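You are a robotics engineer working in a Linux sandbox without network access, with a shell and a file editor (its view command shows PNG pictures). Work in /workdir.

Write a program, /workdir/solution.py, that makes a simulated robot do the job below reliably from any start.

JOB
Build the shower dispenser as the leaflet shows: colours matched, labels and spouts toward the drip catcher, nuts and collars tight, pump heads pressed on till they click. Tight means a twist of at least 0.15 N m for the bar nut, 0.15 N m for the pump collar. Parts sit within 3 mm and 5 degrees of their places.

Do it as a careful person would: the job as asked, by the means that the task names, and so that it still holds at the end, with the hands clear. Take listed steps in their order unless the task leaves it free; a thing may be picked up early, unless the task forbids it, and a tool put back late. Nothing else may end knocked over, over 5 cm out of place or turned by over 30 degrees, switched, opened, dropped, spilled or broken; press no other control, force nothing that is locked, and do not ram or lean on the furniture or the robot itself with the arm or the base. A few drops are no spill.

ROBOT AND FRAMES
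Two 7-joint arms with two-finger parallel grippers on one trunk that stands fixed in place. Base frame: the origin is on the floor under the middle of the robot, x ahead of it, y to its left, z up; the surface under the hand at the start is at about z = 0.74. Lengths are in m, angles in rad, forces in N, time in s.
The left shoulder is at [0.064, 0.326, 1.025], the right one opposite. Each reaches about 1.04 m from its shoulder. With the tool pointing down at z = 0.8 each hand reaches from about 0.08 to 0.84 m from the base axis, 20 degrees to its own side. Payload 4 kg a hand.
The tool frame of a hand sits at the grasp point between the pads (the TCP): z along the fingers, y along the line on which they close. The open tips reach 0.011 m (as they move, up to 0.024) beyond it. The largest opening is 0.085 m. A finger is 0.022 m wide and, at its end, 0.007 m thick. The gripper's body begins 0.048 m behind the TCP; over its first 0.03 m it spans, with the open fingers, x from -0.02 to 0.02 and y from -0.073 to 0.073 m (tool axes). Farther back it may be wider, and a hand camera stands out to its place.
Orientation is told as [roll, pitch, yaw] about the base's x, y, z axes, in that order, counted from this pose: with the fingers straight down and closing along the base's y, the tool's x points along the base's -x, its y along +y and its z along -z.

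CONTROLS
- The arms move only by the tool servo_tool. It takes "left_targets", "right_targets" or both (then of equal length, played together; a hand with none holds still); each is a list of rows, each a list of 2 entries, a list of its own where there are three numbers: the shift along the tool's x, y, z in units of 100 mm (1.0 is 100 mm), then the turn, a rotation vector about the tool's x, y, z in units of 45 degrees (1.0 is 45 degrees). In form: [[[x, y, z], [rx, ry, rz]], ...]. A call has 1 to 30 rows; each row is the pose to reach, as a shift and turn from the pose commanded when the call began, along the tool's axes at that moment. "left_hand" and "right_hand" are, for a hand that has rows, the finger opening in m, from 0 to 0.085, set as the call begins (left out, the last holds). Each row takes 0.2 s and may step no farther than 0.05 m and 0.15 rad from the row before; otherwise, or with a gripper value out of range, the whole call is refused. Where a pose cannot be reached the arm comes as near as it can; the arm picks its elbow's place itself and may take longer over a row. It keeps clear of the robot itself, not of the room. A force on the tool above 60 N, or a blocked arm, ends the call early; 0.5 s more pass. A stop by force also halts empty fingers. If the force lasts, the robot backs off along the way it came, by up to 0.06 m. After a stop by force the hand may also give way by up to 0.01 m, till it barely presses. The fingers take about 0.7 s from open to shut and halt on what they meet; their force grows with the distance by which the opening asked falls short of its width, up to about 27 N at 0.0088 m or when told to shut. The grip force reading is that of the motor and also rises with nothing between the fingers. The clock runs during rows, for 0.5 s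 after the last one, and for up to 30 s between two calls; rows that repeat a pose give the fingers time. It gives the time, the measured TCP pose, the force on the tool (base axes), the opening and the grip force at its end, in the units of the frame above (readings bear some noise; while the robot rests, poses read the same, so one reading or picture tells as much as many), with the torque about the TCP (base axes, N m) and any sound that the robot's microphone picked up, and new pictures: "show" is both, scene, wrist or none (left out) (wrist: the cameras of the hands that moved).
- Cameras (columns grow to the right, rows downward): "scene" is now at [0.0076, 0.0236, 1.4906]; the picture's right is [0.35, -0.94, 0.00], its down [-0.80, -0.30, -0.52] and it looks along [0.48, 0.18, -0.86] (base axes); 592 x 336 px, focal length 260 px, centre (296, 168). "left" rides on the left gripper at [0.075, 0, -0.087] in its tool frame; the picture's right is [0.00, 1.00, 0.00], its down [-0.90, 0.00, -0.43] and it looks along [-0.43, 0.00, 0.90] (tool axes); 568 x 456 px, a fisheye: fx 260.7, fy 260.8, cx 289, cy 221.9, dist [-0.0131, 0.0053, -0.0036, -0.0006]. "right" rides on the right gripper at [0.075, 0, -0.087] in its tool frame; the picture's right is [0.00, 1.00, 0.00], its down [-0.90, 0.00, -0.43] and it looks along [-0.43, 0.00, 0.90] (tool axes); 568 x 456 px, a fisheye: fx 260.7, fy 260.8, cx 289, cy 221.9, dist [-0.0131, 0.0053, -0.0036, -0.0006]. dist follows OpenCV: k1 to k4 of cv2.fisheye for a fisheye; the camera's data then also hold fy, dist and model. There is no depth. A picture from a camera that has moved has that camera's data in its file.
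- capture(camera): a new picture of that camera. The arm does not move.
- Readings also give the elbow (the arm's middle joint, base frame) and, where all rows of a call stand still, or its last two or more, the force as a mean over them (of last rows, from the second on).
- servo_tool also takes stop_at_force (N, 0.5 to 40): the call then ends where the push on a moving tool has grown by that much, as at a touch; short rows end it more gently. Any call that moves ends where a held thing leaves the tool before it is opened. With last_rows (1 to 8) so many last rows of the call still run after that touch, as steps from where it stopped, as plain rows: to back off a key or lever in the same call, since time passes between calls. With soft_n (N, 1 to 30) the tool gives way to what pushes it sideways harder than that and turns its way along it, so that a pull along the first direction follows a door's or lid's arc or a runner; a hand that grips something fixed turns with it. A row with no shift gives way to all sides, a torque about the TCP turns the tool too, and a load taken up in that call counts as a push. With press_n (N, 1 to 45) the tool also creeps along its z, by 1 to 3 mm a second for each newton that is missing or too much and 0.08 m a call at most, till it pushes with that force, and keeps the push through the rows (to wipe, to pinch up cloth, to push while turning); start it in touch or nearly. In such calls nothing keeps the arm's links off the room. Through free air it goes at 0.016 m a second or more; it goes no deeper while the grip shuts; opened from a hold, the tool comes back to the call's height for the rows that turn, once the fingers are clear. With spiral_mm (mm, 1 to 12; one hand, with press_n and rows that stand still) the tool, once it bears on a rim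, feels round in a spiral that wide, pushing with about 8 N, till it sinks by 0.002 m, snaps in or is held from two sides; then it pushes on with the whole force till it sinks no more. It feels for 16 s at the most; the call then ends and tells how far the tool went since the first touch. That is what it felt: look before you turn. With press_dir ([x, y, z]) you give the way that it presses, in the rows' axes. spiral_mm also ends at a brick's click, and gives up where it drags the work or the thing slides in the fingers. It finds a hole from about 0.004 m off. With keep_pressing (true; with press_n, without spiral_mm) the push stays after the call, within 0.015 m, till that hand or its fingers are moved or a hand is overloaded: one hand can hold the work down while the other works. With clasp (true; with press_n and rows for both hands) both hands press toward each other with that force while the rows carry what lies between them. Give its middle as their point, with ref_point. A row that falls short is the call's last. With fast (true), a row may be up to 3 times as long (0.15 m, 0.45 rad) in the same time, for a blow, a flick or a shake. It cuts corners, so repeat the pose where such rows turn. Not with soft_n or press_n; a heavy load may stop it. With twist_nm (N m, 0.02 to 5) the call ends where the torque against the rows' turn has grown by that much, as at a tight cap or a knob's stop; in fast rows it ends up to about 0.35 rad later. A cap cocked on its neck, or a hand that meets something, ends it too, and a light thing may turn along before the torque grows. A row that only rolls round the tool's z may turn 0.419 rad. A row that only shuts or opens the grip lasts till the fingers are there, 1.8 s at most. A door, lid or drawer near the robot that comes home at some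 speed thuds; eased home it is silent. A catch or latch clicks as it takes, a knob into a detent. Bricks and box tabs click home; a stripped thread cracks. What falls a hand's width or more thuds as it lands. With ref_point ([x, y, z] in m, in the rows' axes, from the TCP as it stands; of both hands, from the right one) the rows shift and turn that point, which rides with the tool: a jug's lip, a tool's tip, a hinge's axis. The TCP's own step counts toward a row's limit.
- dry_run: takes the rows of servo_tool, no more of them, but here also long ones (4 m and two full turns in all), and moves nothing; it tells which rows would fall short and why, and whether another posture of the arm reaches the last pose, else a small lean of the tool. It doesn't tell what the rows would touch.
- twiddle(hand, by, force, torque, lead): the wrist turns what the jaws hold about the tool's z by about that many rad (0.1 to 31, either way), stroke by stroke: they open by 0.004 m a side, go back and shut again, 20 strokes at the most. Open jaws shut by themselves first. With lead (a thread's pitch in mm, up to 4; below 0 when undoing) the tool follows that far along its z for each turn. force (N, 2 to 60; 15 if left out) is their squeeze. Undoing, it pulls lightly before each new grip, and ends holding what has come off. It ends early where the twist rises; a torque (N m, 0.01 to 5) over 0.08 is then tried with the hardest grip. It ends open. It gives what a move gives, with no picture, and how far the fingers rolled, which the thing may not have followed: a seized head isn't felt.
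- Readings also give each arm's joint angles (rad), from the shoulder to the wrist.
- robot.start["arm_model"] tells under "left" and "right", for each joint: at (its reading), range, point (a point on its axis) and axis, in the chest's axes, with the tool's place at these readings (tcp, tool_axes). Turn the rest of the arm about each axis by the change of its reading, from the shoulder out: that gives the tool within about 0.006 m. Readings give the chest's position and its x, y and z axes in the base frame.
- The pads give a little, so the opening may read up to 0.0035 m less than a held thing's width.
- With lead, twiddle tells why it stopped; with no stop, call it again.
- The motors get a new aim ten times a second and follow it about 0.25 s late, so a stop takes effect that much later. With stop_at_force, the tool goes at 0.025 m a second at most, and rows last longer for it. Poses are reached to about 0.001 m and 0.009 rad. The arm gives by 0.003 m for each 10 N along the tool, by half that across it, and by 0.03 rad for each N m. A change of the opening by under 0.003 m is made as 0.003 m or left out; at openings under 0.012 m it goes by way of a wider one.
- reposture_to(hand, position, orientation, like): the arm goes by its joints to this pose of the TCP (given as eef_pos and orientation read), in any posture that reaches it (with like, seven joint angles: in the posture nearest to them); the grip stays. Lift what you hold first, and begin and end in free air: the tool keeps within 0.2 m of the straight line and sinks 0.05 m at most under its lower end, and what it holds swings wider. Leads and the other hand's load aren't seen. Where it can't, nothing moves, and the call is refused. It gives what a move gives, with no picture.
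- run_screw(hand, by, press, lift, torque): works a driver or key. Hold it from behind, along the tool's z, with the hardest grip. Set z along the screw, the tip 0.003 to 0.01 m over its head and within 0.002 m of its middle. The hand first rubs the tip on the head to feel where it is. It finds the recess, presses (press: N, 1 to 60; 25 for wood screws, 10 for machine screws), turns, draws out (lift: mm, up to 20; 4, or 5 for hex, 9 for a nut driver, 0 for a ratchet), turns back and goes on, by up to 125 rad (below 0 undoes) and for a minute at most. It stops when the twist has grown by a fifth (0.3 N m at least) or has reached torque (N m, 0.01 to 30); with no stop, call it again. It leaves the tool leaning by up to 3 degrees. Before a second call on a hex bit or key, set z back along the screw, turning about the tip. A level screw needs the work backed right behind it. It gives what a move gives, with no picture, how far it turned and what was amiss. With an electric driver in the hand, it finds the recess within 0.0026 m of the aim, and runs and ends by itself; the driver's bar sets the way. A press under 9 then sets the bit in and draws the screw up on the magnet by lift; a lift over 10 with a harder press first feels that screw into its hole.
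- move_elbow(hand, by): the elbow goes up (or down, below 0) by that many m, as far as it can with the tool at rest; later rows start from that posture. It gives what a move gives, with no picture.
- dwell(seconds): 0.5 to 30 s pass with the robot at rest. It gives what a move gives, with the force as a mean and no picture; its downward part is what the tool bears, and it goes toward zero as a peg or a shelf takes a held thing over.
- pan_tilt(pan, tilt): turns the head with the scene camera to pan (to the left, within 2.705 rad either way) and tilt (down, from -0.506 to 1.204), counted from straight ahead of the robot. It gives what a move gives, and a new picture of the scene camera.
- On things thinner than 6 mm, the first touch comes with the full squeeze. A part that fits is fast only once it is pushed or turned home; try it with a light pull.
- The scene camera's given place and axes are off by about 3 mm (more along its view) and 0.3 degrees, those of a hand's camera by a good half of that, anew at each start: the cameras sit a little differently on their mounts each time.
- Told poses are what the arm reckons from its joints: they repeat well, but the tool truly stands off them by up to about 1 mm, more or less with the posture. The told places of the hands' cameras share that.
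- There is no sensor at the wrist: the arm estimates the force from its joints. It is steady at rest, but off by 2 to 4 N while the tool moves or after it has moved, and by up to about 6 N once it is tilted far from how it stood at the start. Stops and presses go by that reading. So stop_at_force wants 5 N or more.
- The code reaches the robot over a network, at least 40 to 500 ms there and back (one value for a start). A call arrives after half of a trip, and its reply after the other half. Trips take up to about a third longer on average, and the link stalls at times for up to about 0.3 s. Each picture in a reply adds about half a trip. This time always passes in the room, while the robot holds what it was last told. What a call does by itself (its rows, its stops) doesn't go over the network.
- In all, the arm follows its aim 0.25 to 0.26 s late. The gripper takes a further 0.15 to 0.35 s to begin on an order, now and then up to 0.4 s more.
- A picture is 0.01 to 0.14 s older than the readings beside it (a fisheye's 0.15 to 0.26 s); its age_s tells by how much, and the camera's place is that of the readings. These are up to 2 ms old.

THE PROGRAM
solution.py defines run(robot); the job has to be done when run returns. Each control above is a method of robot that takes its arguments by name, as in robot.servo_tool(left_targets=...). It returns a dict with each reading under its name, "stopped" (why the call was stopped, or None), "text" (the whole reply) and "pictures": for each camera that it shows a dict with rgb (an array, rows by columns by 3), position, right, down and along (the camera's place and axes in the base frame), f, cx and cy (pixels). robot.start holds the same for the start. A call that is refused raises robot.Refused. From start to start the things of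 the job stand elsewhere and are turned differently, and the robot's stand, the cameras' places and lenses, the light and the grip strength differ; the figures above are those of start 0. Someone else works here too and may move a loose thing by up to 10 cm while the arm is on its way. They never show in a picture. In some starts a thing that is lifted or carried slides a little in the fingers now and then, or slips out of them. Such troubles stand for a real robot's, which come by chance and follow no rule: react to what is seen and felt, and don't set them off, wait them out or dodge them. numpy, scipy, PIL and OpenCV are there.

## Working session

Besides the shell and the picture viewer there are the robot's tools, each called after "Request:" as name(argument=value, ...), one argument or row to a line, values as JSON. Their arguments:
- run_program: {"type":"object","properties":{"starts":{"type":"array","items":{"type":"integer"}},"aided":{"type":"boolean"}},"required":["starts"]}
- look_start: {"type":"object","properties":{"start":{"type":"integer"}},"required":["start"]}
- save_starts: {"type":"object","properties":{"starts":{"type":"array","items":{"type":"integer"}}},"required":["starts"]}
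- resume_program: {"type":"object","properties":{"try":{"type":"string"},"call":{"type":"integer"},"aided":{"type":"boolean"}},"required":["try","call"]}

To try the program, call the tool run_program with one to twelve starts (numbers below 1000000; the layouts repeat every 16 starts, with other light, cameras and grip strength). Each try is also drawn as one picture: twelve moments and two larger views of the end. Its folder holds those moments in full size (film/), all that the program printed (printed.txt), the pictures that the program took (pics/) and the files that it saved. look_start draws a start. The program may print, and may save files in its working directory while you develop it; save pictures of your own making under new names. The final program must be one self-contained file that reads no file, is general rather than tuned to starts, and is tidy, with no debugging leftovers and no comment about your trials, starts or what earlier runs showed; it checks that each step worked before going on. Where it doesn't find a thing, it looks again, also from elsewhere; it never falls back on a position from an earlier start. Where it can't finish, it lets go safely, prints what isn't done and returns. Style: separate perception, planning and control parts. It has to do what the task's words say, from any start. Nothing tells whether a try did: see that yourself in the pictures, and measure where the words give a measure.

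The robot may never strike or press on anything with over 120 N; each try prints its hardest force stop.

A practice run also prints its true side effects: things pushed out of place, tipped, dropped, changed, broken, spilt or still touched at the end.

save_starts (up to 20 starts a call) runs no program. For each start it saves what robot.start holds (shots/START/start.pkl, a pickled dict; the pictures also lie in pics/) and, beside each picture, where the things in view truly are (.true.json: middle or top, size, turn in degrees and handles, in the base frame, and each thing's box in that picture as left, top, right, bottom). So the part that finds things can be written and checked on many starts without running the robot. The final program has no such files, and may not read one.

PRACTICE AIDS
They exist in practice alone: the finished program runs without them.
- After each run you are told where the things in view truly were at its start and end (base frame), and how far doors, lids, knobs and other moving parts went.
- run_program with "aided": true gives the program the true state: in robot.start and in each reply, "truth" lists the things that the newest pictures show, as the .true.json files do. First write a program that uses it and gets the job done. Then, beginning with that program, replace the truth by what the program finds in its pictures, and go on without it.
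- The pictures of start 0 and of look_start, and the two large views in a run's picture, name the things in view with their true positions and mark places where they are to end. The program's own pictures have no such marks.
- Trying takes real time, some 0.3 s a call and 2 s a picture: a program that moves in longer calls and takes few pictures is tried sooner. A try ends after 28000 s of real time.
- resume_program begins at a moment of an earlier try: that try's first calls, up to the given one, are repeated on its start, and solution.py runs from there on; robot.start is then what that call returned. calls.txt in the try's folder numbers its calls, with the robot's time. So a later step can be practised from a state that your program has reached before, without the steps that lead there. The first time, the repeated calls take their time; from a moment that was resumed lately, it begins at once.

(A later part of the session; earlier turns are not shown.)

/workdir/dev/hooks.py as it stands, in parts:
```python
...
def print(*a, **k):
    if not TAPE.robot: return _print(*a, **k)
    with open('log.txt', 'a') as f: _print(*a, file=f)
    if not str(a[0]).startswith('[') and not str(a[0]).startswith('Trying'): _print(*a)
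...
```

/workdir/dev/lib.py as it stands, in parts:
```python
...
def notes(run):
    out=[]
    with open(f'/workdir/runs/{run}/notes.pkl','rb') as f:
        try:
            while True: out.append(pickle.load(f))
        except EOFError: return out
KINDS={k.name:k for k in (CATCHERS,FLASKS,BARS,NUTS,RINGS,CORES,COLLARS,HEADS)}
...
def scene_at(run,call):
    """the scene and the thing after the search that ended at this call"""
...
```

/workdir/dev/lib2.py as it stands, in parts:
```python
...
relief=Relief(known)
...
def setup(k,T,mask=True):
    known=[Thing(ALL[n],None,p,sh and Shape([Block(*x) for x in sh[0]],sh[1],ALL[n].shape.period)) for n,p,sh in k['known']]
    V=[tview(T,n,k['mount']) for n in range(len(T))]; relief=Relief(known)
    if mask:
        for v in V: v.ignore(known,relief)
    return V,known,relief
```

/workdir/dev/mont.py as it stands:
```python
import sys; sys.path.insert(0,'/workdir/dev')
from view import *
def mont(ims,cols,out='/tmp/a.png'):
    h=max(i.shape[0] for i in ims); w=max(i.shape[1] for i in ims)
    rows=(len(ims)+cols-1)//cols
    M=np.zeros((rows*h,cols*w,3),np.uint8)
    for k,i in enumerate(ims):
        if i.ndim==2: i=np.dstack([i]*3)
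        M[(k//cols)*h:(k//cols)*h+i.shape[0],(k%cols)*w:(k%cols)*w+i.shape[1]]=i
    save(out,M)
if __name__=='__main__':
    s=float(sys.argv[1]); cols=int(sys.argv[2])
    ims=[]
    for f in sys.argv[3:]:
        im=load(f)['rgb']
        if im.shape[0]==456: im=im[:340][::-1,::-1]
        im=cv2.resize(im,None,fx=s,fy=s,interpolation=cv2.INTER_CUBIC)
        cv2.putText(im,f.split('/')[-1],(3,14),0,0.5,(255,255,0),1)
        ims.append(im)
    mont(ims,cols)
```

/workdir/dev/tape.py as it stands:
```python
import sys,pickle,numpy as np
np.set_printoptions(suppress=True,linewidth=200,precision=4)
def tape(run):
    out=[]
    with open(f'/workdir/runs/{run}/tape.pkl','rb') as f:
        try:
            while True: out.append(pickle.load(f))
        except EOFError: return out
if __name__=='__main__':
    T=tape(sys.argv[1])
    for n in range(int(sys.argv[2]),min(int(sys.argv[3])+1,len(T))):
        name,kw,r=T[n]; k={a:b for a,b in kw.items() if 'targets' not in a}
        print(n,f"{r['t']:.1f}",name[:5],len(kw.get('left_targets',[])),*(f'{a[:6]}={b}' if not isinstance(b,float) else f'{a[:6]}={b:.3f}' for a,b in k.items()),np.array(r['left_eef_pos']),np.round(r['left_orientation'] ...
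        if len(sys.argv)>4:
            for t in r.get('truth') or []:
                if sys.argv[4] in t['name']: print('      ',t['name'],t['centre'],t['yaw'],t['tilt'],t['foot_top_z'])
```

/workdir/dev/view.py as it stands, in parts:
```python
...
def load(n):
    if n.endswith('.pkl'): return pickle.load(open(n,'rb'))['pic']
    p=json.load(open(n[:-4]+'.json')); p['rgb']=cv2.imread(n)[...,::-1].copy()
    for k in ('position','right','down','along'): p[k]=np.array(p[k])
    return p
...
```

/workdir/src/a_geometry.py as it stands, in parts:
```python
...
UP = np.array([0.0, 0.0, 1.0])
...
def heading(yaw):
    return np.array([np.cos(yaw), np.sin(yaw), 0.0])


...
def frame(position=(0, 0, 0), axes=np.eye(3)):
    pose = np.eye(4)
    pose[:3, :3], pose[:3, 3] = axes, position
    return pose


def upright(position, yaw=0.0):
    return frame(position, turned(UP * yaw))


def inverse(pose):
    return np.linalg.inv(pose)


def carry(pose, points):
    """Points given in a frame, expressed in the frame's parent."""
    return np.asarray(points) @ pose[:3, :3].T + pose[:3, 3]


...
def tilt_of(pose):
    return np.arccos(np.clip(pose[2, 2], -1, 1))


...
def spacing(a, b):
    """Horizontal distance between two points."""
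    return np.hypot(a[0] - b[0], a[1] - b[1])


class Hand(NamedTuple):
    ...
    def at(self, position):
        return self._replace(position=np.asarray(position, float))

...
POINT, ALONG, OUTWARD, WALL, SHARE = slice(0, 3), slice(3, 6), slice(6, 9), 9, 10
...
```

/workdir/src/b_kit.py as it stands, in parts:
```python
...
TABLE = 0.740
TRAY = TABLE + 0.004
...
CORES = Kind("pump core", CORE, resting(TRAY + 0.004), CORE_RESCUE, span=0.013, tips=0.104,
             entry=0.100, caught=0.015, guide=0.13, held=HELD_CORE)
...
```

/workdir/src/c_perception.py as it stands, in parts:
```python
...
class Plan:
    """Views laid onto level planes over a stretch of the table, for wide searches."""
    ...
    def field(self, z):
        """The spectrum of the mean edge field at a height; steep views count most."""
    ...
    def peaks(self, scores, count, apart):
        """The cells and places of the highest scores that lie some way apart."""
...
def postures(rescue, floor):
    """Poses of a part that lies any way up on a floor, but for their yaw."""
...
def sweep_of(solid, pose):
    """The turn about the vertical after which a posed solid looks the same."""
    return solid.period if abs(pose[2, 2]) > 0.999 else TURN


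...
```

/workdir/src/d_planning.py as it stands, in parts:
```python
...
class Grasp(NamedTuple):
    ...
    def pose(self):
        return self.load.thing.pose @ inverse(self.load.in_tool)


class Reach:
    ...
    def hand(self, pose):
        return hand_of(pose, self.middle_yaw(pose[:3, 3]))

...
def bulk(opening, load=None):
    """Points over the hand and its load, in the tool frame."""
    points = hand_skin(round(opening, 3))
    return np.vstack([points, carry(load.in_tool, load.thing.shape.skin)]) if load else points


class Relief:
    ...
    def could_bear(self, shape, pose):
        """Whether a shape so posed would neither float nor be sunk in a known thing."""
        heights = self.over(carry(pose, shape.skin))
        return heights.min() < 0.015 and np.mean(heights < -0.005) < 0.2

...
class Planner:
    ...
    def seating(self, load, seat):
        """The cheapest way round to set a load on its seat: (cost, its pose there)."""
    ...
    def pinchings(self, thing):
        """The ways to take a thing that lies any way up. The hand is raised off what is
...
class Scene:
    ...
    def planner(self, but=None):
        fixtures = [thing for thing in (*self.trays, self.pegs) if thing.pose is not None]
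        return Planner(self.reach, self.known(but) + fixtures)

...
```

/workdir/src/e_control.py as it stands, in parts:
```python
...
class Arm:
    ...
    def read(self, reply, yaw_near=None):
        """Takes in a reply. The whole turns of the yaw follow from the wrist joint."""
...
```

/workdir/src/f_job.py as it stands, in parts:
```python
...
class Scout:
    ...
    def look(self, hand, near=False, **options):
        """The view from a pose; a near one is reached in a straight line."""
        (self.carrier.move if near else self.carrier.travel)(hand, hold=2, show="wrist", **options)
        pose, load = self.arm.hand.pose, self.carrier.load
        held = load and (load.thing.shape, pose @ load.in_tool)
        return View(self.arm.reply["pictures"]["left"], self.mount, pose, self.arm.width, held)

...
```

```bash
cd /workdir; python3 dev/tape.py 037_start173 366 374 core | cut -c1-260; python3 dev/tape.py 037_start173 399 405 core | cut -c1-260; ls runs/037_start178; cat runs/037_start178/printed.txt | tail -5; python3 dev/tape.py 037_start178 399 405 head | cut -c1-300
```

```text
366 1440.9 servo 3 show=wrist [0.3071 0.2681 0.8532] [0.  2.9] w 0.0 F [-0.1  0.3  1.8]  
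       pump core [0.347, 0.185, 0.749] -142.0 84 [0.725, 0.773]
       pump core [0.545, -0.1, 0.812] -90.0 0 [0.748, 0.877]
       pump core [0.545, -0.17, 0.812] -90.0 0 [0.748, 0.877]
367 1454.4 servo 2 [0.3059 0.2676 0.9247] [0.  2.9] w 0.0 F [-0.1  1.2 -0.6]  
       pump core [0.347, 0.185, 0.749] -142.0 84 [0.725, 0.773]
       pump core [0.545, -0.1, 0.812] -90.0 0 [0.748, 0.877]
       pump core [0.545, -0.17, 0.812] -90.0 0 [0.748, 0.877]
368 1457.5 servo 11 left_h=0.033 [0.3159 0.2403 0.9248] [0.51 2.54] w 0.0328 F [-0.2  3.   0.5]  
       pump core [0.347, 0.185, 0.749] -142.0 84 [0.725, 0.773]
       pump core [0.545, -0.1, 0.812] -90.0 0 [0.748, 0.877]
       pump core [0.545, -0.17, 0.812] -90.0 0 [0.748, 0.877]
369 1464.4 servo 30 stop_a=6.000 [0.316  0.2397 0.8055] [0.51 2.55] w 0.0328 F [0.2 3.1 0.8]  
       pump core [0.347, 0.185, 0.749] -142.0 84 [0.725, 0.773]
       pump core [0.545, -0.1, 0.812] -90.0 0 [0.748, 0.877]
       pump core [0.545, -0.17, 0.812] -90.0 0 [0.748, 0.877]
370 1465.4 servo 1 [0.3161 0.2397 0.8058] [0.51 2.55] w 0.0328 F [0.2 3.1 0.8]  
       pump core [0.347, 0.185, 0.749] -142.0 84 [0.725, 0.773]
       pump core [0.545, -0.1, 0.812] -90.0 0 [0.748, 0.877]
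       pump core [0.545, -0.17, 0.812] -90.0 0 [0.748, 0.877]
371 1467.8 servo 8 stop_a=6.000 [0.316  0.2404 0.7751] [0.51 2.55] w 0.0328 F [-0.1  2.  -1. ]  
       pump core [0.347, 0.185, 0.749] -142.0 84 [0.725, 0.773]
       pump core [0.545, -0.1, 0.812] -90.0 0 [0.748, 0.877]
       pump core [0.545, -0.17, 0.812] -90.0 0 [0.748, 0.877]
372 1470.4 servo 5 left_h=0.000 [0.316  0.2403 0.7755] [0.51 2.55] w 0.0068 F [-0.2  2.1 -0.3]  
       pump core [0.342, 0.181, 0.75] -145.0 86 [0.731, 0.769]
       pump core [0.545, -0.1, 0.812] -90.0 0 [0.748, 0.877]
       pump core [0.545, -0.17, 0.812] -90.0 0 [0.748, 0.877]
373 1472.8 servo 5 left_h=0.033 [0.316  0.2403 0.7755] [0.51 2.55] w 0.0328 F [-0.3  2.2 -1. ]  
       pump core [0.342, 0.18, 0.749] -145.0 84 [0.728, 0.769]
       pump core [0.545, -0.1, 0.812] -90.0 0 [0.748, 0.877]
       pump core [0.545, -0.17, 0.812] -90.0 0 [0.748, 0.877]
374 1474.8 servo 4 [0.3159 0.24   0.9245] [0.51 2.55] w 0.0328 F [-1.   4.  -0.7]  
       pump core [0.342, 0.18, 0.749] -145.0 84 [0.728, 0.769]
       pump core [0.545, -0.1, 0.812] -90.0 0 [0.748, 0.877]
       pump core [0.545, -0.17, 0.812] -90.0 0 [0.748, 0.877]
399 1560.3 servo 2 [0.3028 0.2648 0.9243] [0.   2.88] w 0.0328 F [-2.3  0.3  0.2]  
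       pump core [0.342, 0.18, 0.749] -145.0 84 [0.728, 0.769]
       pump core [0.545, -0.1, 0.812] -90.0 0 [0.748, 0.877]
       pump core [0.545, -0.17, 0.812] -90.0 0 [0.748, 0.877]
400 1563.4 servo 11 left_h=0.033 [0.3109 0.2351 0.9247] [0.51 2.57] w 0.0328 F [ 0.1  3.5 -0.1]  
       pump core [0.342, 0.18, 0.749] -145.0 84 [0.728, 0.769]
       pump core [0.545, -0.1, 0.812] -90.0 0 [0.748, 0.877]
       pump core [0.545, -0.17, 0.812] -90.0 0 [0.748, 0.877]
401 1570.3 servo 30 stop_a=6.000 [0.3101 0.2347 0.8055] [0.51 2.57] w 0.0328 F [0.3 2.4 0.5]  
       pump core [0.342, 0.18, 0.749] -145.0 84 [0.728, 0.769]
       pump core [0.545, -0.1, 0.812] -90.0 0 [0.748, 0.877]
       pump core [0.545, -0.17, 0.812] -90.0 0 [0.748, 0.877]
402 1571.3 servo 1 [0.3101 0.2348 0.8056] [0.51 2.57] w 0.0328 F [0.3 2.3 0.5]  
       pump core [0.342, 0.18, 0.749] -145.0 84 [0.728, 0.769]
       pump core [0.545, -0.1, 0.812] -90.0 0 [0.748, 0.877]
       pump core [0.545, -0.17, 0.812] -90.0 0 [0.748, 0.877]
403 1573.7 servo 8 stop_a=6.000 [0.31   0.2345 0.7756] [0.51 2.57] w 0.0328 F [-0.6  2.7  0.2]  
       pump core [0.342, 0.18, 0.749] -145.0 84 [0.728, 0.769]
       pump core [0.545, -0.1, 0.812] -90.0 0 [0.748, 0.877]
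       pump core [0.545, -0.17, 0.812] -90.0 0 [0.748, 0.877]
404 1576.1 servo 5 left_h=0.000 [0.3099 0.2345 0.7758] [0.51 2.57] w 0.0068 F [-0.5  2.7  0.5]  
       pump core [0.337, 0.176, 0.75] -146.0 86 [0.728, 0.771]
       pump core [0.545, -0.1, 0.812] -90.0 0 [0.748, 0.877]
       pump core [0.545, -0.17, 0.812] -90.0 0 [0.748, 0.877]
405 1578.6 servo 5 left_h=0.033 [0.3099 0.2345 0.7758] [0.51 2.57] w 0.0328 F [-0.6  2.7  0.2]  
       pump core [0.337, 0.176, 0.749] -147.0 84 [0.726, 0.772]
       pump core [0.545, -0.1, 0.812] -90.0 0 [0.748, 0.877]
       pump core [0.545, -0.17, 0.812] -90.0 0 [0.748, 0.877]
calls.txt
film
film.png
log.txt
notes.pkl
pics
printed.txt
solution.py
tape.pkl
Stopped: the pump head is lost. Not done: pump head, pump head.
399 1618.3 servo 5 left_h=0.000 [ 0.5269 -0.2015  0.779 ] [ 0.2  -3.14] w 0.0248 F [-0.1 -1.1 -0.7]  
       pump head [0.528, 0.175, 0.909] -101.0 1 [0.897, 0.922]
400 1620.5 servo 5 [ 0.5272 -0.201   0.9439] [ 0.2  -3.14] w 0.0248 F [ 2.4 -2.7  0. ]  
       pump head [0.528, 0.175, 0.909] -101.0 1 [0.897, 0.922]
401 1621.3 servo 1 [ 0.5272 -0.2012  0.9438] [ 0.2  -3.14] w 0.0248 F [ 2.3 -2.8  0. ]  
       pump head [0.528, 0.175, 0.909] -101.0 1 [0.897, 0.922]
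402 1622.7 servo 1 left_h=0.037 [ 0.5264 -0.1988  0.9443] [ 0.2  -3.14] w 0.0367 F [ 2.3 -2.   0.5] thud 
       pump head [0.528, 0.175, 0.909] -101.0 1 [0.897, 0.922]
403 1623.5 servo 1 [ 0.5264 -0.1988  0.9441] [ 0.2  -3.14] w 0.0367 F [ 2.3 -2.   0.5]  
       pump head [0.528, 0.175, 0.909] -101.0 1 [0.897, 0.922]
404 1625.7 servo 5 left_h=0.000 [ 0.5263 -0.1988  0.9442] [0.2  3.14] w 0.0 F [ 1.7 -2.2  0.6]  
       pump head [0.528, 0.175, 0.909] -101.0 1 [0.897, 0.922]
405 1629.0 servo 11 show=wrist [ 0.3777 -0.2851  0.9904] [0.15 2.05] w 0.0 F [ 1.5 -3.1 -2.4]  
       pump head [0.528, 0.175, 0.909] -101.0 1 [0.897, 0.922]
```

```bash
cd /workdir; export OMP_NUM_THREADS=1 OPENBLAS_NUM_THREADS=1; cat > /tmp/v4.py <<'E'
exec(open('/workdir/dev/lib.py').read())
S,t,a=scene_at('037_start173',366)
print(t.pose, carry(t.pose,[(0,0,0),(0,0,.101),(0,0,.12)]))
P=S.planner(but=t)
seat=S.stand.pose@frame((-0.072,0,0.04))
out=[]
for g in P.pinchings(t):
    if np.isfinite(g.cost) and not g.load.makeshift:
        h=S.reach.hand(g.pose); tcp=inverse(g.load.in_tool)[:3,3]
        low=carry(h.pose,bulk(g.load.span))[:,2].min()
        out.append((g.cost+P.seating(g.load,seat)[0],g.cost,h.pitch,h.roll,g.opening,np.hypot(*tcp[:2]),tcp[2],low))
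for o in sorted(out)[:14]: print(np.array(o))
print()
for o in sorted(out,key=lambda o:o[1])[:14]: print(np.array(o))
E
dev/py /tmp/v4.py
```

```text
[[-0.8353  0.0597 -0.5466  0.3815]
 [-0.5499 -0.092   0.8302  0.1314]
 [-0.0007  0.994   0.1096  0.7415]
 [ 0.      0.      0.      1.    ]] [[0.3815 0.1314 0.7415]
 [0.3263 0.2152 0.7526]
 [0.3159 0.231  0.7547]]
[4.1641 3.3065 0.5123 0.6059 0.0326 0.0207 0.1301 0.7457]
[ 5.3527  4.4855 -0.4958 -0.5996  0.0326  0.0208  0.1299  0.7457]
[ 5.4129  4.6671 -0.5935 -0.6419  0.0326  0.02    0.1311  0.7458]
[    inf  0.3075 -0.     -0.0007  0.0324  0.0176  0.1219  0.7481]
[   inf 0.7214 0.     0.0007 0.0324 0.0176 0.1219 0.7481]
[    inf  1.1075 -0.     -0.0007  0.0244  0.0176  0.1219  0.7481]
[   inf 1.224  0.3    0.0008 0.0324 0.0191 0.1163 0.7468]
[   inf 1.5214 0.     0.0007 0.0244 0.0176 0.1219 0.7481]
[   inf 1.998  0.3    0.0008 0.0244 0.0191 0.1163 0.7468]
[   inf 2.1441 0.2895 0.2725 0.0326 0.0189 0.1165 0.7431]
[    inf  2.177  -0.2895 -0.2725  0.0326  0.0189  0.1165  0.7431]
[   inf 2.5913 0.577  0.3129 0.0326 0.0192 0.1118 0.7432]
[   inf 2.9402 0.2895 0.2725 0.0246 0.0188 0.1165 0.743 ]
[    inf  2.9513 -0.     -0.2595  0.0326  0.0174  0.122   0.7444]

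[    inf  0.3075 -0.     -0.0007  0.0324  0.0176  0.1219  0.7481]
[   inf 0.7214 0.     0.0007 0.0324 0.0176 0.1219 0.7481]
[    inf  1.1075 -0.     -0.0007  0.0244  0.0176  0.1219  0.7481]
[   inf 1.224  0.3    0.0008 0.0324 0.0191 0.1163 0.7468]
[   inf 1.5214 0.     0.0007 0.0244 0.0176 0.1219 0.7481]
[   inf 1.998  0.3    0.0008 0.0244 0.0191 0.1163 0.7468]
[   inf 2.1441 0.2895 0.2725 0.0326 0.0189 0.1165 0.7431]
[    inf  2.177  -0.2895 -0.2725  0.0326  0.0189  0.1165  0.7431]
[   inf 2.5913 0.577  0.3129 0.0326 0.0192 0.1118 0.7432]
[   inf 2.9402 0.2895 0.2725 0.0246 0.0188 0.1165 0.743 ]
[    inf  2.9513 -0.     -0.2595  0.0326  0.0174  0.122   0.7444]
[    inf  2.9731 -0.2895 -0.2725  0.0246  0.0188  0.1165  0.743 ]
[4.1641 3.3065 0.5123 0.6059 0.0326 0.0207 0.1301 0.7457]
[    inf  3.4791 -0.     -0.2595  0.0246  0.0174  0.122   0.7444]
```

View /workdir/runs/037_start178/film.png

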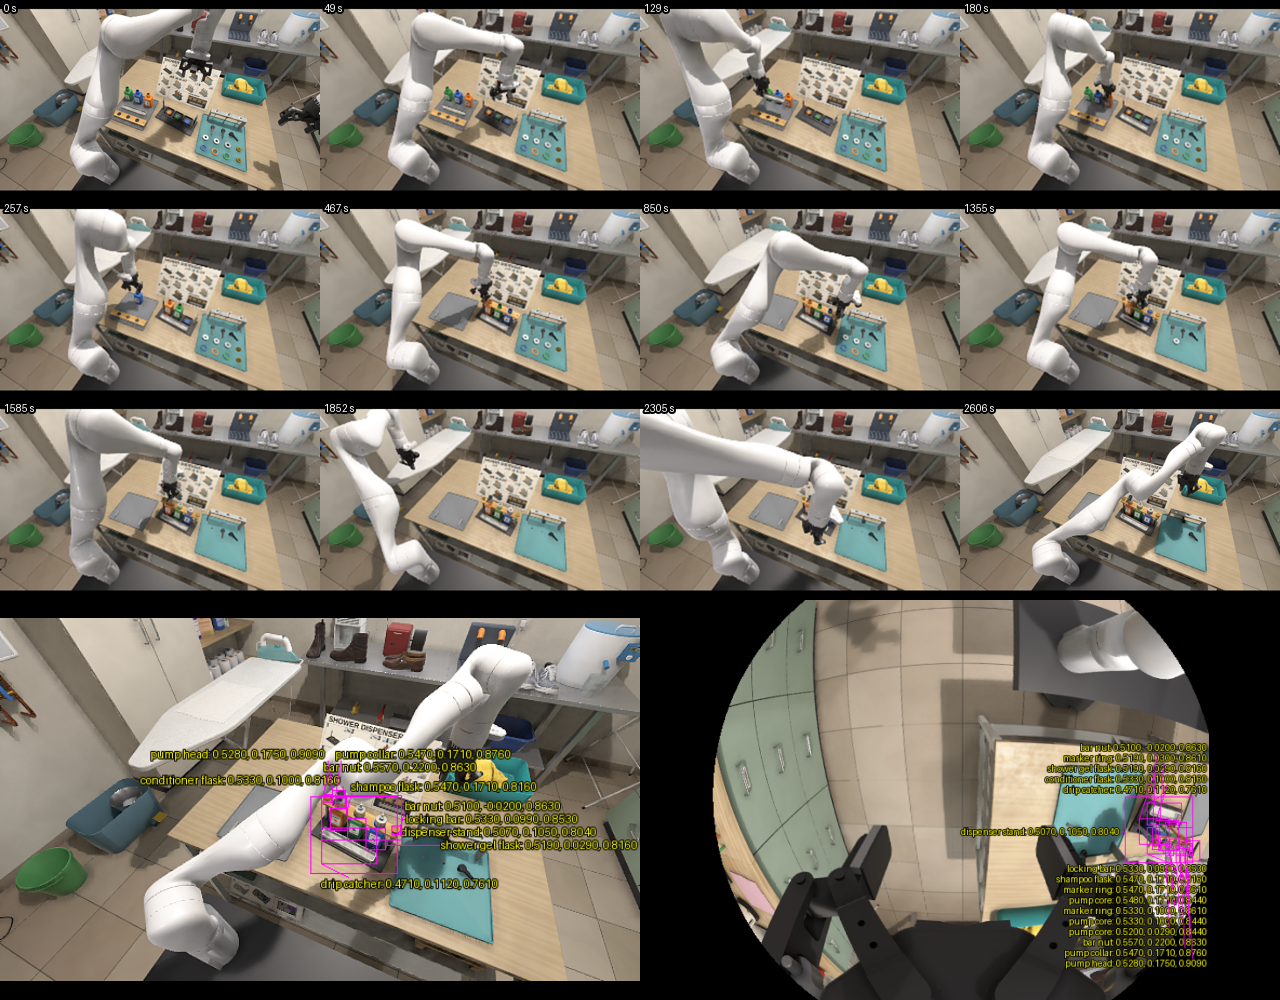

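```bash
cd /workdir; for d in runs/02[5-9]* runs/03[0-47]*; do awk -v d=$(basename $d) '/STEP/{c=($0~/pump core/)} c&&/DROP|slipped|searched|picked|missed|put down|held up|sits|Stopped|Trying/{gsub(/ +/," "); print d, substr($0,1,110)}' $d/log.txt | awk '/DROP|slipped/{on=1} on{print} /sits True/{on=0}' | grep -v "slipped\|cpu 9999" | sed 's/_start/\//; s/ cpu.*//; s/ dev.*//; s/ F .*//; s/\[[0-9]* [0-9]*s\] //; s/sits True.*/OK/; s/yaw-mid [-0-9.]* //' | awk '{k=$1; $1=""; s=s" |"$0} END{if(s)print k s}'; done | cut -c1-600
```

```text
028/48 | DROP pump core share 0.66 at [0.4014 0.1523 1.0205] | searched True fallen True | Trying again: there was no room to grasp the pump core. | searched True fallen True | Trying again: there was no room to grasp the pump core. | searched True fallen True | Trying again: there was no room to grasp the pump core. | searched True fallen True | Trying again: there was no room to grasp the pump core. | searched True fallen True | Trying again: there was no room to grasp the pump core. | searched True fallen True | picked w 0.0132 pitch 0.00 roll 0.00 | DROP pump core share -0.28 at [ 0.5462 -
028/56 | DROP pump core share 0.35 at [0.4654 0.0279 1.0206] | searched True fallen True | Trying again: something is in the hand's way. | searched True fallen True | Trying again: something is in the hand's way. | searched True fallen True | Trying again: something is in the hand's way. | searched True fallen True | Trying again: something is in the hand's way. | searched True fallen True | Trying again: something is in the hand's way. | searched True fallen True | picked w 0.0131 pitch 0.15 roll 0.00 | DROP pump core share 0.54 at [0.4275 0.0349 1.0218] | searched True fallen True | Trying a
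028/57 | DROP pump core share 0.66 at [0.4763 0.215 1.0197] | searched True fallen True | Trying again: something is in the hand's way. | searched True fallen True | Trying again: something is in the hand's way. | searched True fallen True | Trying again: something is in the hand's way. | searched True fallen True | Trying again: something is in the hand's way. | searched True fallen True | Trying again: the fingers missed the pump core. | searched True fallen True | picked w 0.0133 pitch -0.00 roll 0.00 | DROP pump core share 0.43 at [0.481 0.0845 1.0203] | searched False fallen True | search
028/63 | DROP pump core share 0.36 at [0.61 0.0148 1.0203] | searched True fallen True | Trying again: the fingers missed the pump core. | searched True fallen True | Trying again: the fingers missed the pump core. | searched True fallen True | Trying again: something is in the hand's way. | searched True fallen True | Trying again: something is in the hand's way. | Trying again: something is in the hand's way. | picked w 0.0137 pitch 0.30 roll 0.00 | DROP pump core share -0.21 at [ 0.6493 -0.0329 0.9166] | searched True fallen True | picked w 0.0137 pitch 0.00 roll 0.00 | put down at [0.59 0.
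030/102 | picked w 0.0136 pitch 0.15 roll 0.00 | OK
031/118 | searched True fallen True tilt 79 | Trying again: there was no room to grasp the pump core. | searched True fallen True tilt 79 | Trying again: there was no room to grasp the pump core. | searched True fallen True tilt 79 | Trying again: there was no room to grasp the pump core. | searched True fallen True tilt 79 | Trying again: there was no room to grasp the pump core. | searched True fallen True tilt 79 | Trying again: there was no room to grasp the pump core. | searched True fallen True tilt 79 | Trying again: there was no room to grasp the pump core. | searched True fallen True 
037/173 | DROP pump core share 0.84 at [0.3881 0.1424 1.0207] | searched True fallen True tilt 84 | Trying again: the fingers missed the pump core. | searched True fallen True tilt 83 | Trying again: the fingers missed the pump core. | Stopped: the pump core isn't to be seen. Not done: pump core, pump core, pump core, collar, collar, collar, pu
037/174 | DROP pump core share 0.32 at [0.452 0.0476 1.0185] | searched True fallen True tilt 94 | picked w 0.0053 pitch 0.26 roll -0.54 | put down at [0.3723 0.8354 0.7535] tilt 90 pitch 0.22 | Trying again: the pump core was set down for a better grip. | searched True fallen True tilt 84 | picked w 0.0137 pitch 0.60 roll 0.00 | Trying again: the stand can't be made out. | Trying again: the stand can't be made out. | put down at [0.4658 0.8149 0.7543] tilt 90 pitch 0.70 | searched True fallen True tilt 84 | picked w 0.0133 pitch 1.00 roll -0.01 | OK
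037/175 | DROP pump core share 0.75 at [0.5225 0.1455 1.0227] | searched True fallen True tilt 84 | Trying again: the fingers missed the pump core. | searched True fallen True tilt 83 | Trying again: the fingers missed the pump core. | searched True fallen True tilt 83 | Trying again: the fingers missed the pump core. | searched True fallen True tilt 84 | Trying again: the fingers missed the pump core. | searched True fallen True tilt 85 | Trying again: the fingers missed the pump core. | searched True fallen True tilt 83 | picked w 0.0137 pitch -0.58 roll -0.00 | put down at [0.6125 0.6595 0.
037/176 | DROP pump core share 0.32 at [0.4749 0.085 1.0205] | searched False fallen True tilt 104 | Stopped: the pump core isn't to be seen. Not done: pump core, pump core, pump core, collar, collar, collar, pu
037/177 | DROP pump core share 0.60 at [0.4277 0.2251 1.018 ] | searched True fallen True tilt 84 | picked w 0.0060 pitch 0.00 roll -0.00 | put down at [0.4169 0.8859 0.7533] tilt 90 pitch 0.10 | Trying again: the pump core was set down for a better grip. | searched True fallen True tilt 84 | picked w 0.0132 pitch 0.87 roll 0.00 | OK
037/179 | DROP pump core share -0.14 at [ 0.5547 -0.1528 1.051 ] | picked w 0.0136 pitch 0.30 roll -0.00 | OK
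037/180 | DROP pump core share 0.65 at [0.4753 0.0631 1.0197] | Stopped: the pump core isn't to be seen. Not done: pump core, collar, collar, collar, pump head, pump head, pu
037/182 | DROP pump core share 0.47 at [0.4722 0.1135 1.0183] | searched True fallen True tilt 89 | Trying again: something is in the hand's way. | searched True fallen True tilt 89 | picked w 0.0133 pitch 0.60 roll 0.00 | Trying again: the stand can't be made out. | Trying again: the stand can't be made out. | put down at [0.5543 0.7871 0.7533] tilt 90 pitch 0.61 | searched True fallen True tilt 84 | picked w 0.0136 pitch 1.00 roll 0.00 | OK
```

```bash
cd /workdir; for d in runs/02[5-9]* runs/03[0-47]*; do awk -v d=$(basename $d) '/STEP/{c=($0~/pump head/)} c&&/DROP|slipped|searched|picked|missed|put down|held up|pressed|Stopped|Trying/{gsub(/ +/," "); print d, substr($0,1,110)}' $d/log.txt | awk '/DROP|slipped/{on=1} on{print} /pressed/{on=0}' | grep -v "slipped\|cpu 9999" | sed 's/_start/\//; s/ cpu.*//; s/ dev.*//; s/ F .*//; s/\[[0-9]* [0-9]*s\] //; s/pressed.*/OK/; s/yaw-mid [-0-9.]* //; s/searched/S/; s/put down at \[.*\]/put/; s/Trying again: //; s/pump head//' | awk '{k=$1; $1=""; s=s" |"$0} END{if(s)print k s}'; done | cut -c1-520
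```

```text
028/48 | DROP share 0.64 at [0.3647 0.1066 0.9251] | S True fallen True | picked w 0.0645 pitch 0.99 roll -0.10 | put tilt 90 pitch -0.49 | the was set down for a better grip. | S True fallen True | the fingers missed the . | S True fallen True | the fingers missed the . | S False fallen True | S False fallen True | S False fallen True | picked w 0.0248 pitch -0.05 roll 0.00 | DROP share -0.13 at [ 0.4789 -0.051 0.8426] | S True fallen False | picked w 0.0248 pitch -0.05 roll 0.01 | OK
028/56 | DROP share 0.80 at [0.451 0.1962 0.9428] | S True fallen True
028/63 | DROP share 0.09 at [ 0.5875 -0.0027 0.9434] | picked w 0.0247 pitch 0.05 roll -0.00 | DROP share -0.27 at [ 0.5785 -0.1018 0.8054] | S True fallen True | picked w 0.0247 pitch 0.29 roll -0.13 | put tilt 0 pitch -0.06 | the was set down for a better grip. | S True fallen False | picked w 0.0247 pitch 0.30 roll -0.00 | OK
029/108 | S False fallen True tilt 97 | S False fallen True tilt 60 | S False fallen True tilt 89 | S True fallen True tilt 81 | there was no room to grasp the . | S False fallen True tilt 81 | S False fallen True tilt 82 | S False fallen True tilt 58 | S False fallen True tilt 82 | S False fallen True tilt 82 | S False fallen True tilt 26 | S False fallen True tilt 84 | S False fallen False tilt 88 | S False fallen False tilt 85 | S False fallen False tilt 30 | S True fallen True tilt 89 | there was no room to gra
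030/102 | DROP share 0.23 at [0.5176 0.0203 0.9247] | S True fallen True tilt 180 | picked w 0.0643 pitch 1.00 roll -0.00 | put tilt 90 pitch -0.57 | the was set down for a better grip. | S True fallen True tilt 90 | picked w 0.0640 pitch 0.87 roll -0.01 | something is in the hand's way. | the arm fell short. | the arm fell short. | the arm fell short. | the arm fell short. | the arm fell short. | the arm fell short. | the arm fell short. | the arm fell short. | the arm fell short.
030/105 | DROP share 0.03 at [ 0.4769 -0.0396 0.9563] | S True fallen True tilt 180 | picked w 0.0248 pitch -0.00 roll 0.00 | put tilt 180 pitch -0.00 | the was set down for a better grip. | S True fallen True tilt 90 | the fingers missed the . | S False fallen True tilt 90 | S True fallen True tilt 180 | picked w 0.0645 pitch 1.00 roll -0.01 | put tilt 90 pitch -0.57 | the was set down for a better grip. | S True fallen True tilt 90 | picked w 0.0645 pitch 0.87 roll -0.00 | put tilt 0 pitch -0.70 | the was set dow
030/108 | DROP share 0.04 at [ 0.4824 -0.0813 0.9561] | S True fallen True tilt 180 | picked w 0.0644 pitch 0.87 roll 0.01 | put tilt 90 pitch -0.70 | the was set down for a better grip. | S True fallen True tilt 90 | picked w 0.0644 pitch 0.87 roll -0.00 | put tilt 0 pitch -0.70 | the was set down for a better grip. | S True fallen False tilt 17 | picked w 0.0249 pitch -0.30 roll -0.00 | OK | DROP share -0.33 at [ 0.3678 -0.2013 0.79 ]
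030/115 | DROP share 0.63 at [0.4196 0.1234 0.9671] | S True fallen True tilt 64 | there was no room to grasp the . | S True fallen True tilt 64 | there was no room to grasp the . | S True fallen True tilt 64 | there was no room to grasp the . | S True fallen True tilt 64 | there was no room to grasp the . | S True fallen True tilt 64 | there was no room to grasp the . | S True fallen True tilt 64 | picked w 0.0248 pitch -0.39 roll 0.18 | DROP share 0.43 at [0.4759 0.1134 0.9587] | S False fallen True tilt 83 | S F
033/139 | S True fallen True tilt 23 | picked w 0.0252 pitch 0.30 roll 0.00 | put tilt 11 pitch -0.05 | the was set down for a better grip. | S True fallen False tilt 17 | picked w 0.0248 pitch 0.30 roll 0.00 | OK
037/174 | DROP share 0.34 at [0.3793 0.1073 0.9252] | S False fallen True tilt 35 | S False fallen True tilt 50 | S False fallen False tilt 44 | Stopped: the isn't to be seen. Not done: pump head, pump head, pump head.
037/175 | DROP share 0.72 at [0.5778 0.1944 0.9561] | S True fallen True tilt 180 | stopped in row 4 (left hand): the held thing left the tool; the commanded pose is now the measur | S True fallen True tilt 180 | picked w 0.0644 pitch 0.87 roll 0.01 | put tilt 90 pitch -0.69 | the was set down for a better grip. | S True fallen True tilt 90 | the fingers were held up beside the . | S True fallen True tilt 90 | the fingers were held up beside the . | S True fallen True tilt 90 | the fingers were held up beside the .
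037/177 | DROP share 0.77 at [0.3899 0.2101 0.9247] | S False fallen True tilt 92 | S False fallen True tilt 56 | Stopped: the isn't to be seen. Not done: pump head, pump head, pump head.
037/178 | DROP share -0.49 at [ 0.5269 -0.2013 0.9437] | S False fallen True tilt 94 | S False fallen True tilt 13 | S False fallen False tilt 17 | S False fallen False tilt 44 | S False fallen False tilt 75 | S False fallen False tilt 83 | S False fallen False tilt 17 | S False fallen False tilt 97 | S False fallen False tilt 81 | S False fallen False tilt 17 | the can't be made out. | S False fallen False tilt 57 | S False fallen False tilt 91 | Stopped: the is lost. Not done: pump head, pump head.
037/181 | DROP share -0.36 at [ 0.527 -0.0879 0.9451] | S True fallen True tilt 70 | there was no room to grasp the . | S True fallen True tilt 69 | there was no room to grasp the . | S True fallen True tilt 69 | there was no room to grasp the . | S True fallen True tilt 69 | there was no room to grasp the . | S True fallen True tilt 69 | there was no room to grasp the . | S True fallen True tilt 69 | there was no room to grasp the . | S True fallen True tilt 69 | there was no room to grasp the . | S True fallen Tr
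037/182 | DROP share 0.68 at [0.4586 0.0593 0.9255] | S True fallen True tilt 68 | picked w 0.0648 pitch -0.29 roll 0.00 | put tilt 2 pitch 0.90 | the was set down for a better grip. | S True fallen False tilt 17 | picked w 0.0248 pitch -0.30 roll 0.00 | OK
```

```bash
cd /workdir; show(){ awk -v a=$2 -v b=$3 '{n=$1; sub(/\[/,"",n); if($0~/^\[/) cur=n+0} cur>=a&&cur<=b' runs/$1/log.txt | sed 's/  */ /g; s/ cpu.*//' | grep -v "fallen?" | cut -c1-170; }; n=$(grep "DROP pump core" runs/037_start175/log.txt | head -1 | tr -d '[' | cut -d' ' -f1); show 037_start175 $n $((n+260)); echo; n=$(grep "DROP pump core" runs/037_start182/log.txt | head -1 | tr -d '[' | cut -d' ' -f1); show 037_start182 $n $((n+120))
```

```text
[321 1230s] DROP pump core share 0.75 at [0.5225 0.1455 1.0227]
[322 1231s] ~ servo_tool thud None 1.4
Trying again: the pump core slipped out of the fingers.
[324 1234s] STEP pump core 0.0
[348 1306s] searched True fallen True tilt 84
Trying again: the fingers missed the pump core.
[355 1338s] STEP pump core 0.0
[380 1409s] searched True fallen True tilt 83
[383 1434s] grasp cost 3.7 blind False span 0.012 slack 0.020 tcp in thing [ -0. 20.3 129.9]
Trying again: the fingers missed the pump core.
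[387 1441s] STEP pump core 0.0
[413 1527s] searched True fallen True tilt 83
[416 1558s] grasp cost 8.5 blind False span 0.013 slack 0.020 tcp in thing [ -5. 20. 130.3]
Trying again: the fingers missed the pump core.
[421 1567s] STEP pump core 0.0
[446 1639s] searched True fallen True tilt 84
[449 1670s] grasp cost 8.2 blind False span 0.013 slack 0.020 tcp in thing [ -5. 19.2 129.9]
Trying again: the fingers missed the pump core.
[453 1679s] STEP pump core 0.0
[478 1749s] searched True fallen True tilt 85
[482 1783s] grasp cost 17.3 blind False span 0.013 slack 0.020 tcp in thing [ -5.3 19.9 129.4]
Trying again: the fingers missed the pump core.
[486 1791s] STEP pump core 0.0
[512 1875s] searched True fallen True tilt 83
[515 1902s] grasp cost 24.8 blind False span 0.012 slack 0.020 tcp in thing [ 0. 16.4 111.8]
[518 1908s] picked w 0.0137 yaw-mid -0.11 pitch -0.58 roll -0.00 dev [-0.4 -0.2 0. ]
[525 1926s] put down at [0.6125 0.6595 0.7573] tilt 90 pitch -0.47 F [ 0. -0.7 2.1]
Trying again: the pump core was set down for a better grip.
[525 1926s] STEP pump core 0.0
[541 1958s] searched True fallen True tilt 84
[547 1985s] picked w 0.0137 yaw-mid -0.02 pitch 0.87 roll -0.01 dev [ 0.2 0.1 -0.1]
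[548 1988s] ~ servo_tool None stopped in row 5 (left hand): the held thing left the tool; the commanded pose is now the measured one -1.6
Trying again: the pump core slipped out of the fingers.
[548 1988s] STEP pump core 0.0
[572 2060s] searched True fallen True tilt 84
[578 2088s] picked w 0.0137 yaw-mid -0.16 pitch 0.60 roll -0.00 dev [ 0. 0.2 -0.5]
[581 2100s] in hand 0.51 seen 0.87 foot [-0.7 -1.4 -0.4] [ 0.2 -0. -0.3]
[581 2100s] seat [0.5246 0.1934 0.78 ] guide [-0.2 0.4] score 0.79 stand yaw -165.3

[316 1235s] DROP pump core share 0.47 at [0.4722 0.1135 1.0183]
[317 1236s] ~ servo_tool thud, thud None 2.3
Trying again: the pump core slipped out of the fingers.
[319 1240s] STEP pump core -0.072
[343 1309s] searched True fallen True tilt 89
Trying again: something is in the hand's way.
[346 1329s] STEP pump core -0.072
[362 1364s] searched True fallen True tilt 89
[368 1396s] picked w 0.0133 yaw-mid 1.20 pitch 0.60 roll 0.00 dev [-0.1 0.6 -0.4]
Trying again: the stand can't be made out.
[389 1453s] STEP pump core -0.072
Trying again: the stand can't be made out.
[410 1508s] STEP pump core -0.072
[416 1528s] put down at [0.5543 0.7871 0.7533] tilt 90 pitch 0.61 F [ 1.2 -1.4 -0.5]
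[432 1561s] searched True fallen True tilt 84
```

```bash
cd /workdir; export OMP_NUM_THREADS=1 OPENBLAS_NUM_THREADS=1; cat > /tmp/v5.py <<'E'
exec(open('/workdir/dev/lib2.py').read())
import os
out=[]
for d in sorted(glob.glob('/workdir/runs/0[23]*_start*')):
    run=os.path.basename(d)
    if run<'028' or not os.path.exists(d+'/notes.pkl'): continue
    N=notes(run); T=None; last=None
    for i,(tag,n,k) in enumerate(N):
        if tag=='search' and 4<k['views']<=12 and k['kind'] in ('pump core','pump head','collar','nut'):
            T=T or tape(run); key={'pump core':'core','pump head':'head'}.get(k['kind'],k['kind'])
            tr=[t for t in (T[n][2].get('truth') or []) if key in t['name']]
            fall=[t for t in tr if (t.get('tilt') or 0)>25]
            if len(fall)!=1 or 'known' not in k or 'low' not in k: continue
            p=np.array(fall[0]['centre'])
            if last is not None and np.linalg.norm(p-last)<0.02: continue
            last=p
            ns=[m for m in range(n+1) if T[m][2]['pictures']][-k['views']:]
            out.append((f'{run[:3]}/{run[9:]}:{n}',k,p,fall[0]['tilt'],[T[m] for m in ns])); print(out[-1][0],k['kind'],p,fall[0]['tilt'],np.all(p[:2]>k['low'][:2])&np.all(p[:2]<k['high'][:2]))
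T=tape('037_start173'); k=[k for tag,n,k in notes('037_start173') if tag=='search' and n==415][0]
out.append(('037/173:415',k,np.array((0.337,0.176,0.749)),84,[T[m] for m in [m for m in range(416) if T[m][2]['pictures']][-9:]]))
pickle.dump(out,open('/tmp/wide2.pkl','wb')); print(len(out))
E
dev/py /tmp/v5.py
```

```text
028/48:341 pump core [0.117 0.303 0.009] 84 False
028/48:462 collar [ 0.243 -0.146  0.757] 90 False
028/56:140 nut [0.41  0.087 0.752] 90 True
028/56:358 pump core [0.432 0.122 0.749] 84 True
028/56:802 pump head [0.45  0.315 0.752] 180 True
028/57:385 pump core [0.375 0.339 0.761] 103 True
028/57:683 collar [0.419 0.249 0.778] 175 True
028/57:744 collar [0.404 0.559 0.785] 175 False
028/63:357 pump core [0.612 0.069 0.749] 84 True
028/63:761 collar [0.443 0.108 0.749] 180 True
028/63:1053 pump head [0.748 0.121 0.749] 90 False
029/105:158 nut [ 0.297 -0.146  0.75 ] 180 True
029/108:476 pump head [0.622 0.222 0.752] 180 True
029/108:564 pump head [0.362 0.756 0.012] 180 True
030/102:264 pump head [0.527 0.119 0.752] 180 True
030/105:116 nut [0.454 0.218 0.863] 180 True
030/115:116 nut [ 0.333 -0.033  0.75 ] 180 True
031/118:347 pump core [0.54  0.184 0.773] 81 True
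032/136:206 nut [ 0.322 -0.245  0.756] 90 True
037/173:137 nut [0.361 0.084 0.746] 180 True
037/173:351 pump core [0.347 0.185 0.749] 84 True
037/174:291 pump core [0.384 0.174 0.772] 95 True
037/174:658 pump head [0.372 0.234 0.798] 97 True
037/175:333 pump core [0.506 0.354 0.749] 84 True
037/175:431 pump core [0.505 0.326 0.749] 84 True
037/175:557 pump core [0.539 0.616 0.753] 84 True
037/175:711 pump head [0.584 0.36  0.752] 180 True
037/176:139 nut [0.33  0.002 0.755] 41 True
037/176:305 pump core [0.425 0.225 0.815] 154 True
037/177:297 pump core [0.288 0.206 0.749] 84 True
037/177:509 pump head [0.39  0.284 0.795] 99 True
037/180:340 pump core [0.385 0.143 0.764] 109 True
037/181:460 pump head [ 0.658 -0.056  0.748] 68 True
037/182:328 pump core [0.311 0.114 0.748] 90 True
35
```

```bash
cd /workdir; export OMP_NUM_THREADS=1 OPENBLAS_NUM_THREADS=1; cat > /tmp/v6.py <<'E'
exec(open('/workdir/dev/lib2.py').read())
def search(self, shape, rest, sweep, count, variant):
        edges = shape.look(carry(inverse(rest), UP * 10))[0]
        yaws = np.arange(0, sweep or 1e-9, 3 * self.cell / shape.radius)
        heights = carry(rest, edges[:, POINT])[:, 2]
        tiers = np.round(heights / 0.008)
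        layers = [(tiers == tier, self.field(heights[tiers == tier].mean())) for tier in np.unique(tiers)]
        size = self.size
        out={}
        B={v:(np.full(size, -1.0), np.zeros(size)) for v in variant}
        for yaw in yaws:
            pose = upright((0, 0, 0), yaw) @ rest
            cells = np.rint(carry(pose, edges[:, POINT]) / self.cell).astype(int)
            along = edges[:, ALONG] @ pose[:3, :3].T
            votes = -np.exp(2j * np.arctan2(along[:, 1], along[:, 0])) * edges[:, SHARE]
            spectrum = 0
            for chosen, transform in layers:
                stamp = np.zeros(size, np.complex64)
                np.add.at(stamp, (cells[chosen, 1] % size[0], cells[chosen, 0] % size[1]), votes[chosen])
                spectrum = spectrum + transform * np.conj(fft2(stamp))
            score0 = ifft2(spectrum).real / edges[:, SHARE].sum()
            for v in variant:
                score=score0
                if v[0]=='len':
                    d=heading(np.angle(-votes.sum())/2)*v[1]*shape.radius/self.cell
                    sh=np.rint(d[1::-1]).astype(int)
                    score=score0-v[2]*np.maximum(np.maximum(np.roll(score0,sh,(0,1)),np.roll(score0,-sh,(0,1))),0)
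                best,best_yaw=B[v]
                best_yaw[score > best] = yaw
                np.maximum(best, score,out=best)
        return {v:[(B[v][0][cell], upright(place, B[v][1][cell]) @ rest) for cell, place in self.peaks(B[v][0], count, 0.01)] for v in variant}
VAR=[('none',),('len',1.0,0.5),('len',1.0,0.8),('len',0.5,0.7),('len',2.0,0.6)]
part=int(sys.argv[1])
CORE_RESCUE=CORE_RESCUE._replace(lies=tuple((t,0) for t in (0, 0.4, 0.8, 1.1, 1.3, 1.47, 1.65, 1.85, 2.1,2.4,2.7)))
cs=[c for c in pickle.load(open('/tmp/wide2.pkl','rb')) if c[1]['kind'] in('pump core','pump head') and c[2][2]>.7]
for name,k,p,tilt,T in cs[part::2]:
    try: V,known,relief=setup(k,T)
    except Exception as e: print(name,'skip',e); continue
    kind=KINDS[k['kind']]; R=CORE_RESCUE if kind is CORES else kind.rescue
    plan=Plan(V,k['low'],k['high'],cell=0.002,steep=5,faint=10)
    floors=[TRAY + 0.003, *(TABLE + perch for perch in R.perches)]
    G={v:[] for v in VAR}
    for floor in floors:
        for rest in postures(R,floor):
            for v,g in search(plan,R.solid,rest,sweep_of(R.solid,rest),8,VAR).items(): G[v]+=g
    row=[]
    for v in VAR:
        gs=[g for s,g in sorted(G[v],key=lambda g:-g[0]) if relief.could_bear(kind.shape,g)]
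        row.append([i for i,g in enumerate(gs) if spacing(carry(g,kind.shape.middle),p)<0.015 and abs(np.degrees(tilt_of(g))-tilt)<22][:2])
    print(name,k['kind'],tilt,row,flush=True)
E
(dev/py /tmp/v6.py 0 > /tmp/o0 2>&1 & dev/py /tmp/v6.py 1 > /tmp/o1 2>&1; wait); cat /tmp/o0 /tmp/o1 | sort -k3
```

```text
028/57:385 pump core 103 [[48], [35, 66], [40, 70], [48], [12, 45]]
037/180:340 pump core 109 [[], [47], [48, 51], [39], [54]]
037/176:305 pump core 154 [[], [], [], [22], []]
031/118:347 pump core 81 [[2, 6], [5, 6], [9, 13], [15, 27], [2, 3]]
037/175:557 pump core 84 [[0, 1], [0, 1], [0, 1], [0, 1], [0, 1]]
037/175:333 pump core 84 [[0, 2], [0, 1], [0, 6], [13, 20], [0, 1]]
037/177:297 pump core 84 [[0, 2], [0, 6], [1, 9], [10, 22], [0, 4]]
037/173:351 pump core 84 [[0], [5], [13], [32, 66], [0, 25]]
037/175:431 pump core 84 [[1, 11], [2, 17], [3, 27], [21, 41], [1, 6]]
028/56:358 pump core 84 [[16], [35, 61], [52], [54, 69], [2, 22]]
028/63:357 pump core 84 [[22], [20, 50], [25, 50], [32, 43], [7, 48]]
037/173:415 pump core 84 [[], [13], [30], [51], [2]]
037/182:328 pump core 90 [[0, 1], [0, 2], [0, 3], [4, 15], [0, 4]]
037/174:291 pump core 95 [[6, 13], [33, 39], [68], [44, 49], [13, 34]]
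030/102:264 pump head 180 [[0, 12], [0, 3], [0, 3], [0, 1], [0, 2]]
037/175:711 pump head 180 [[0, 16], [0, 2], [0, 1], [0, 1], [0, 5]]
028/56:802 pump head 180 [[24], [12], [9], [0], [21]]
029/108:476 pump head 180 [[5, 22], [0, 5], [0, 4], [0, 3], [0, 16]]
037/181:460 pump head 68 [[], [26], [15], [14], []]
028/63:1053 pump head 90 [[], [], [], [], []]
037/174:658 pump head 97 [[], [], [], [], []]
037/177:509 pump head 99 [[], [], [], [], []]
```

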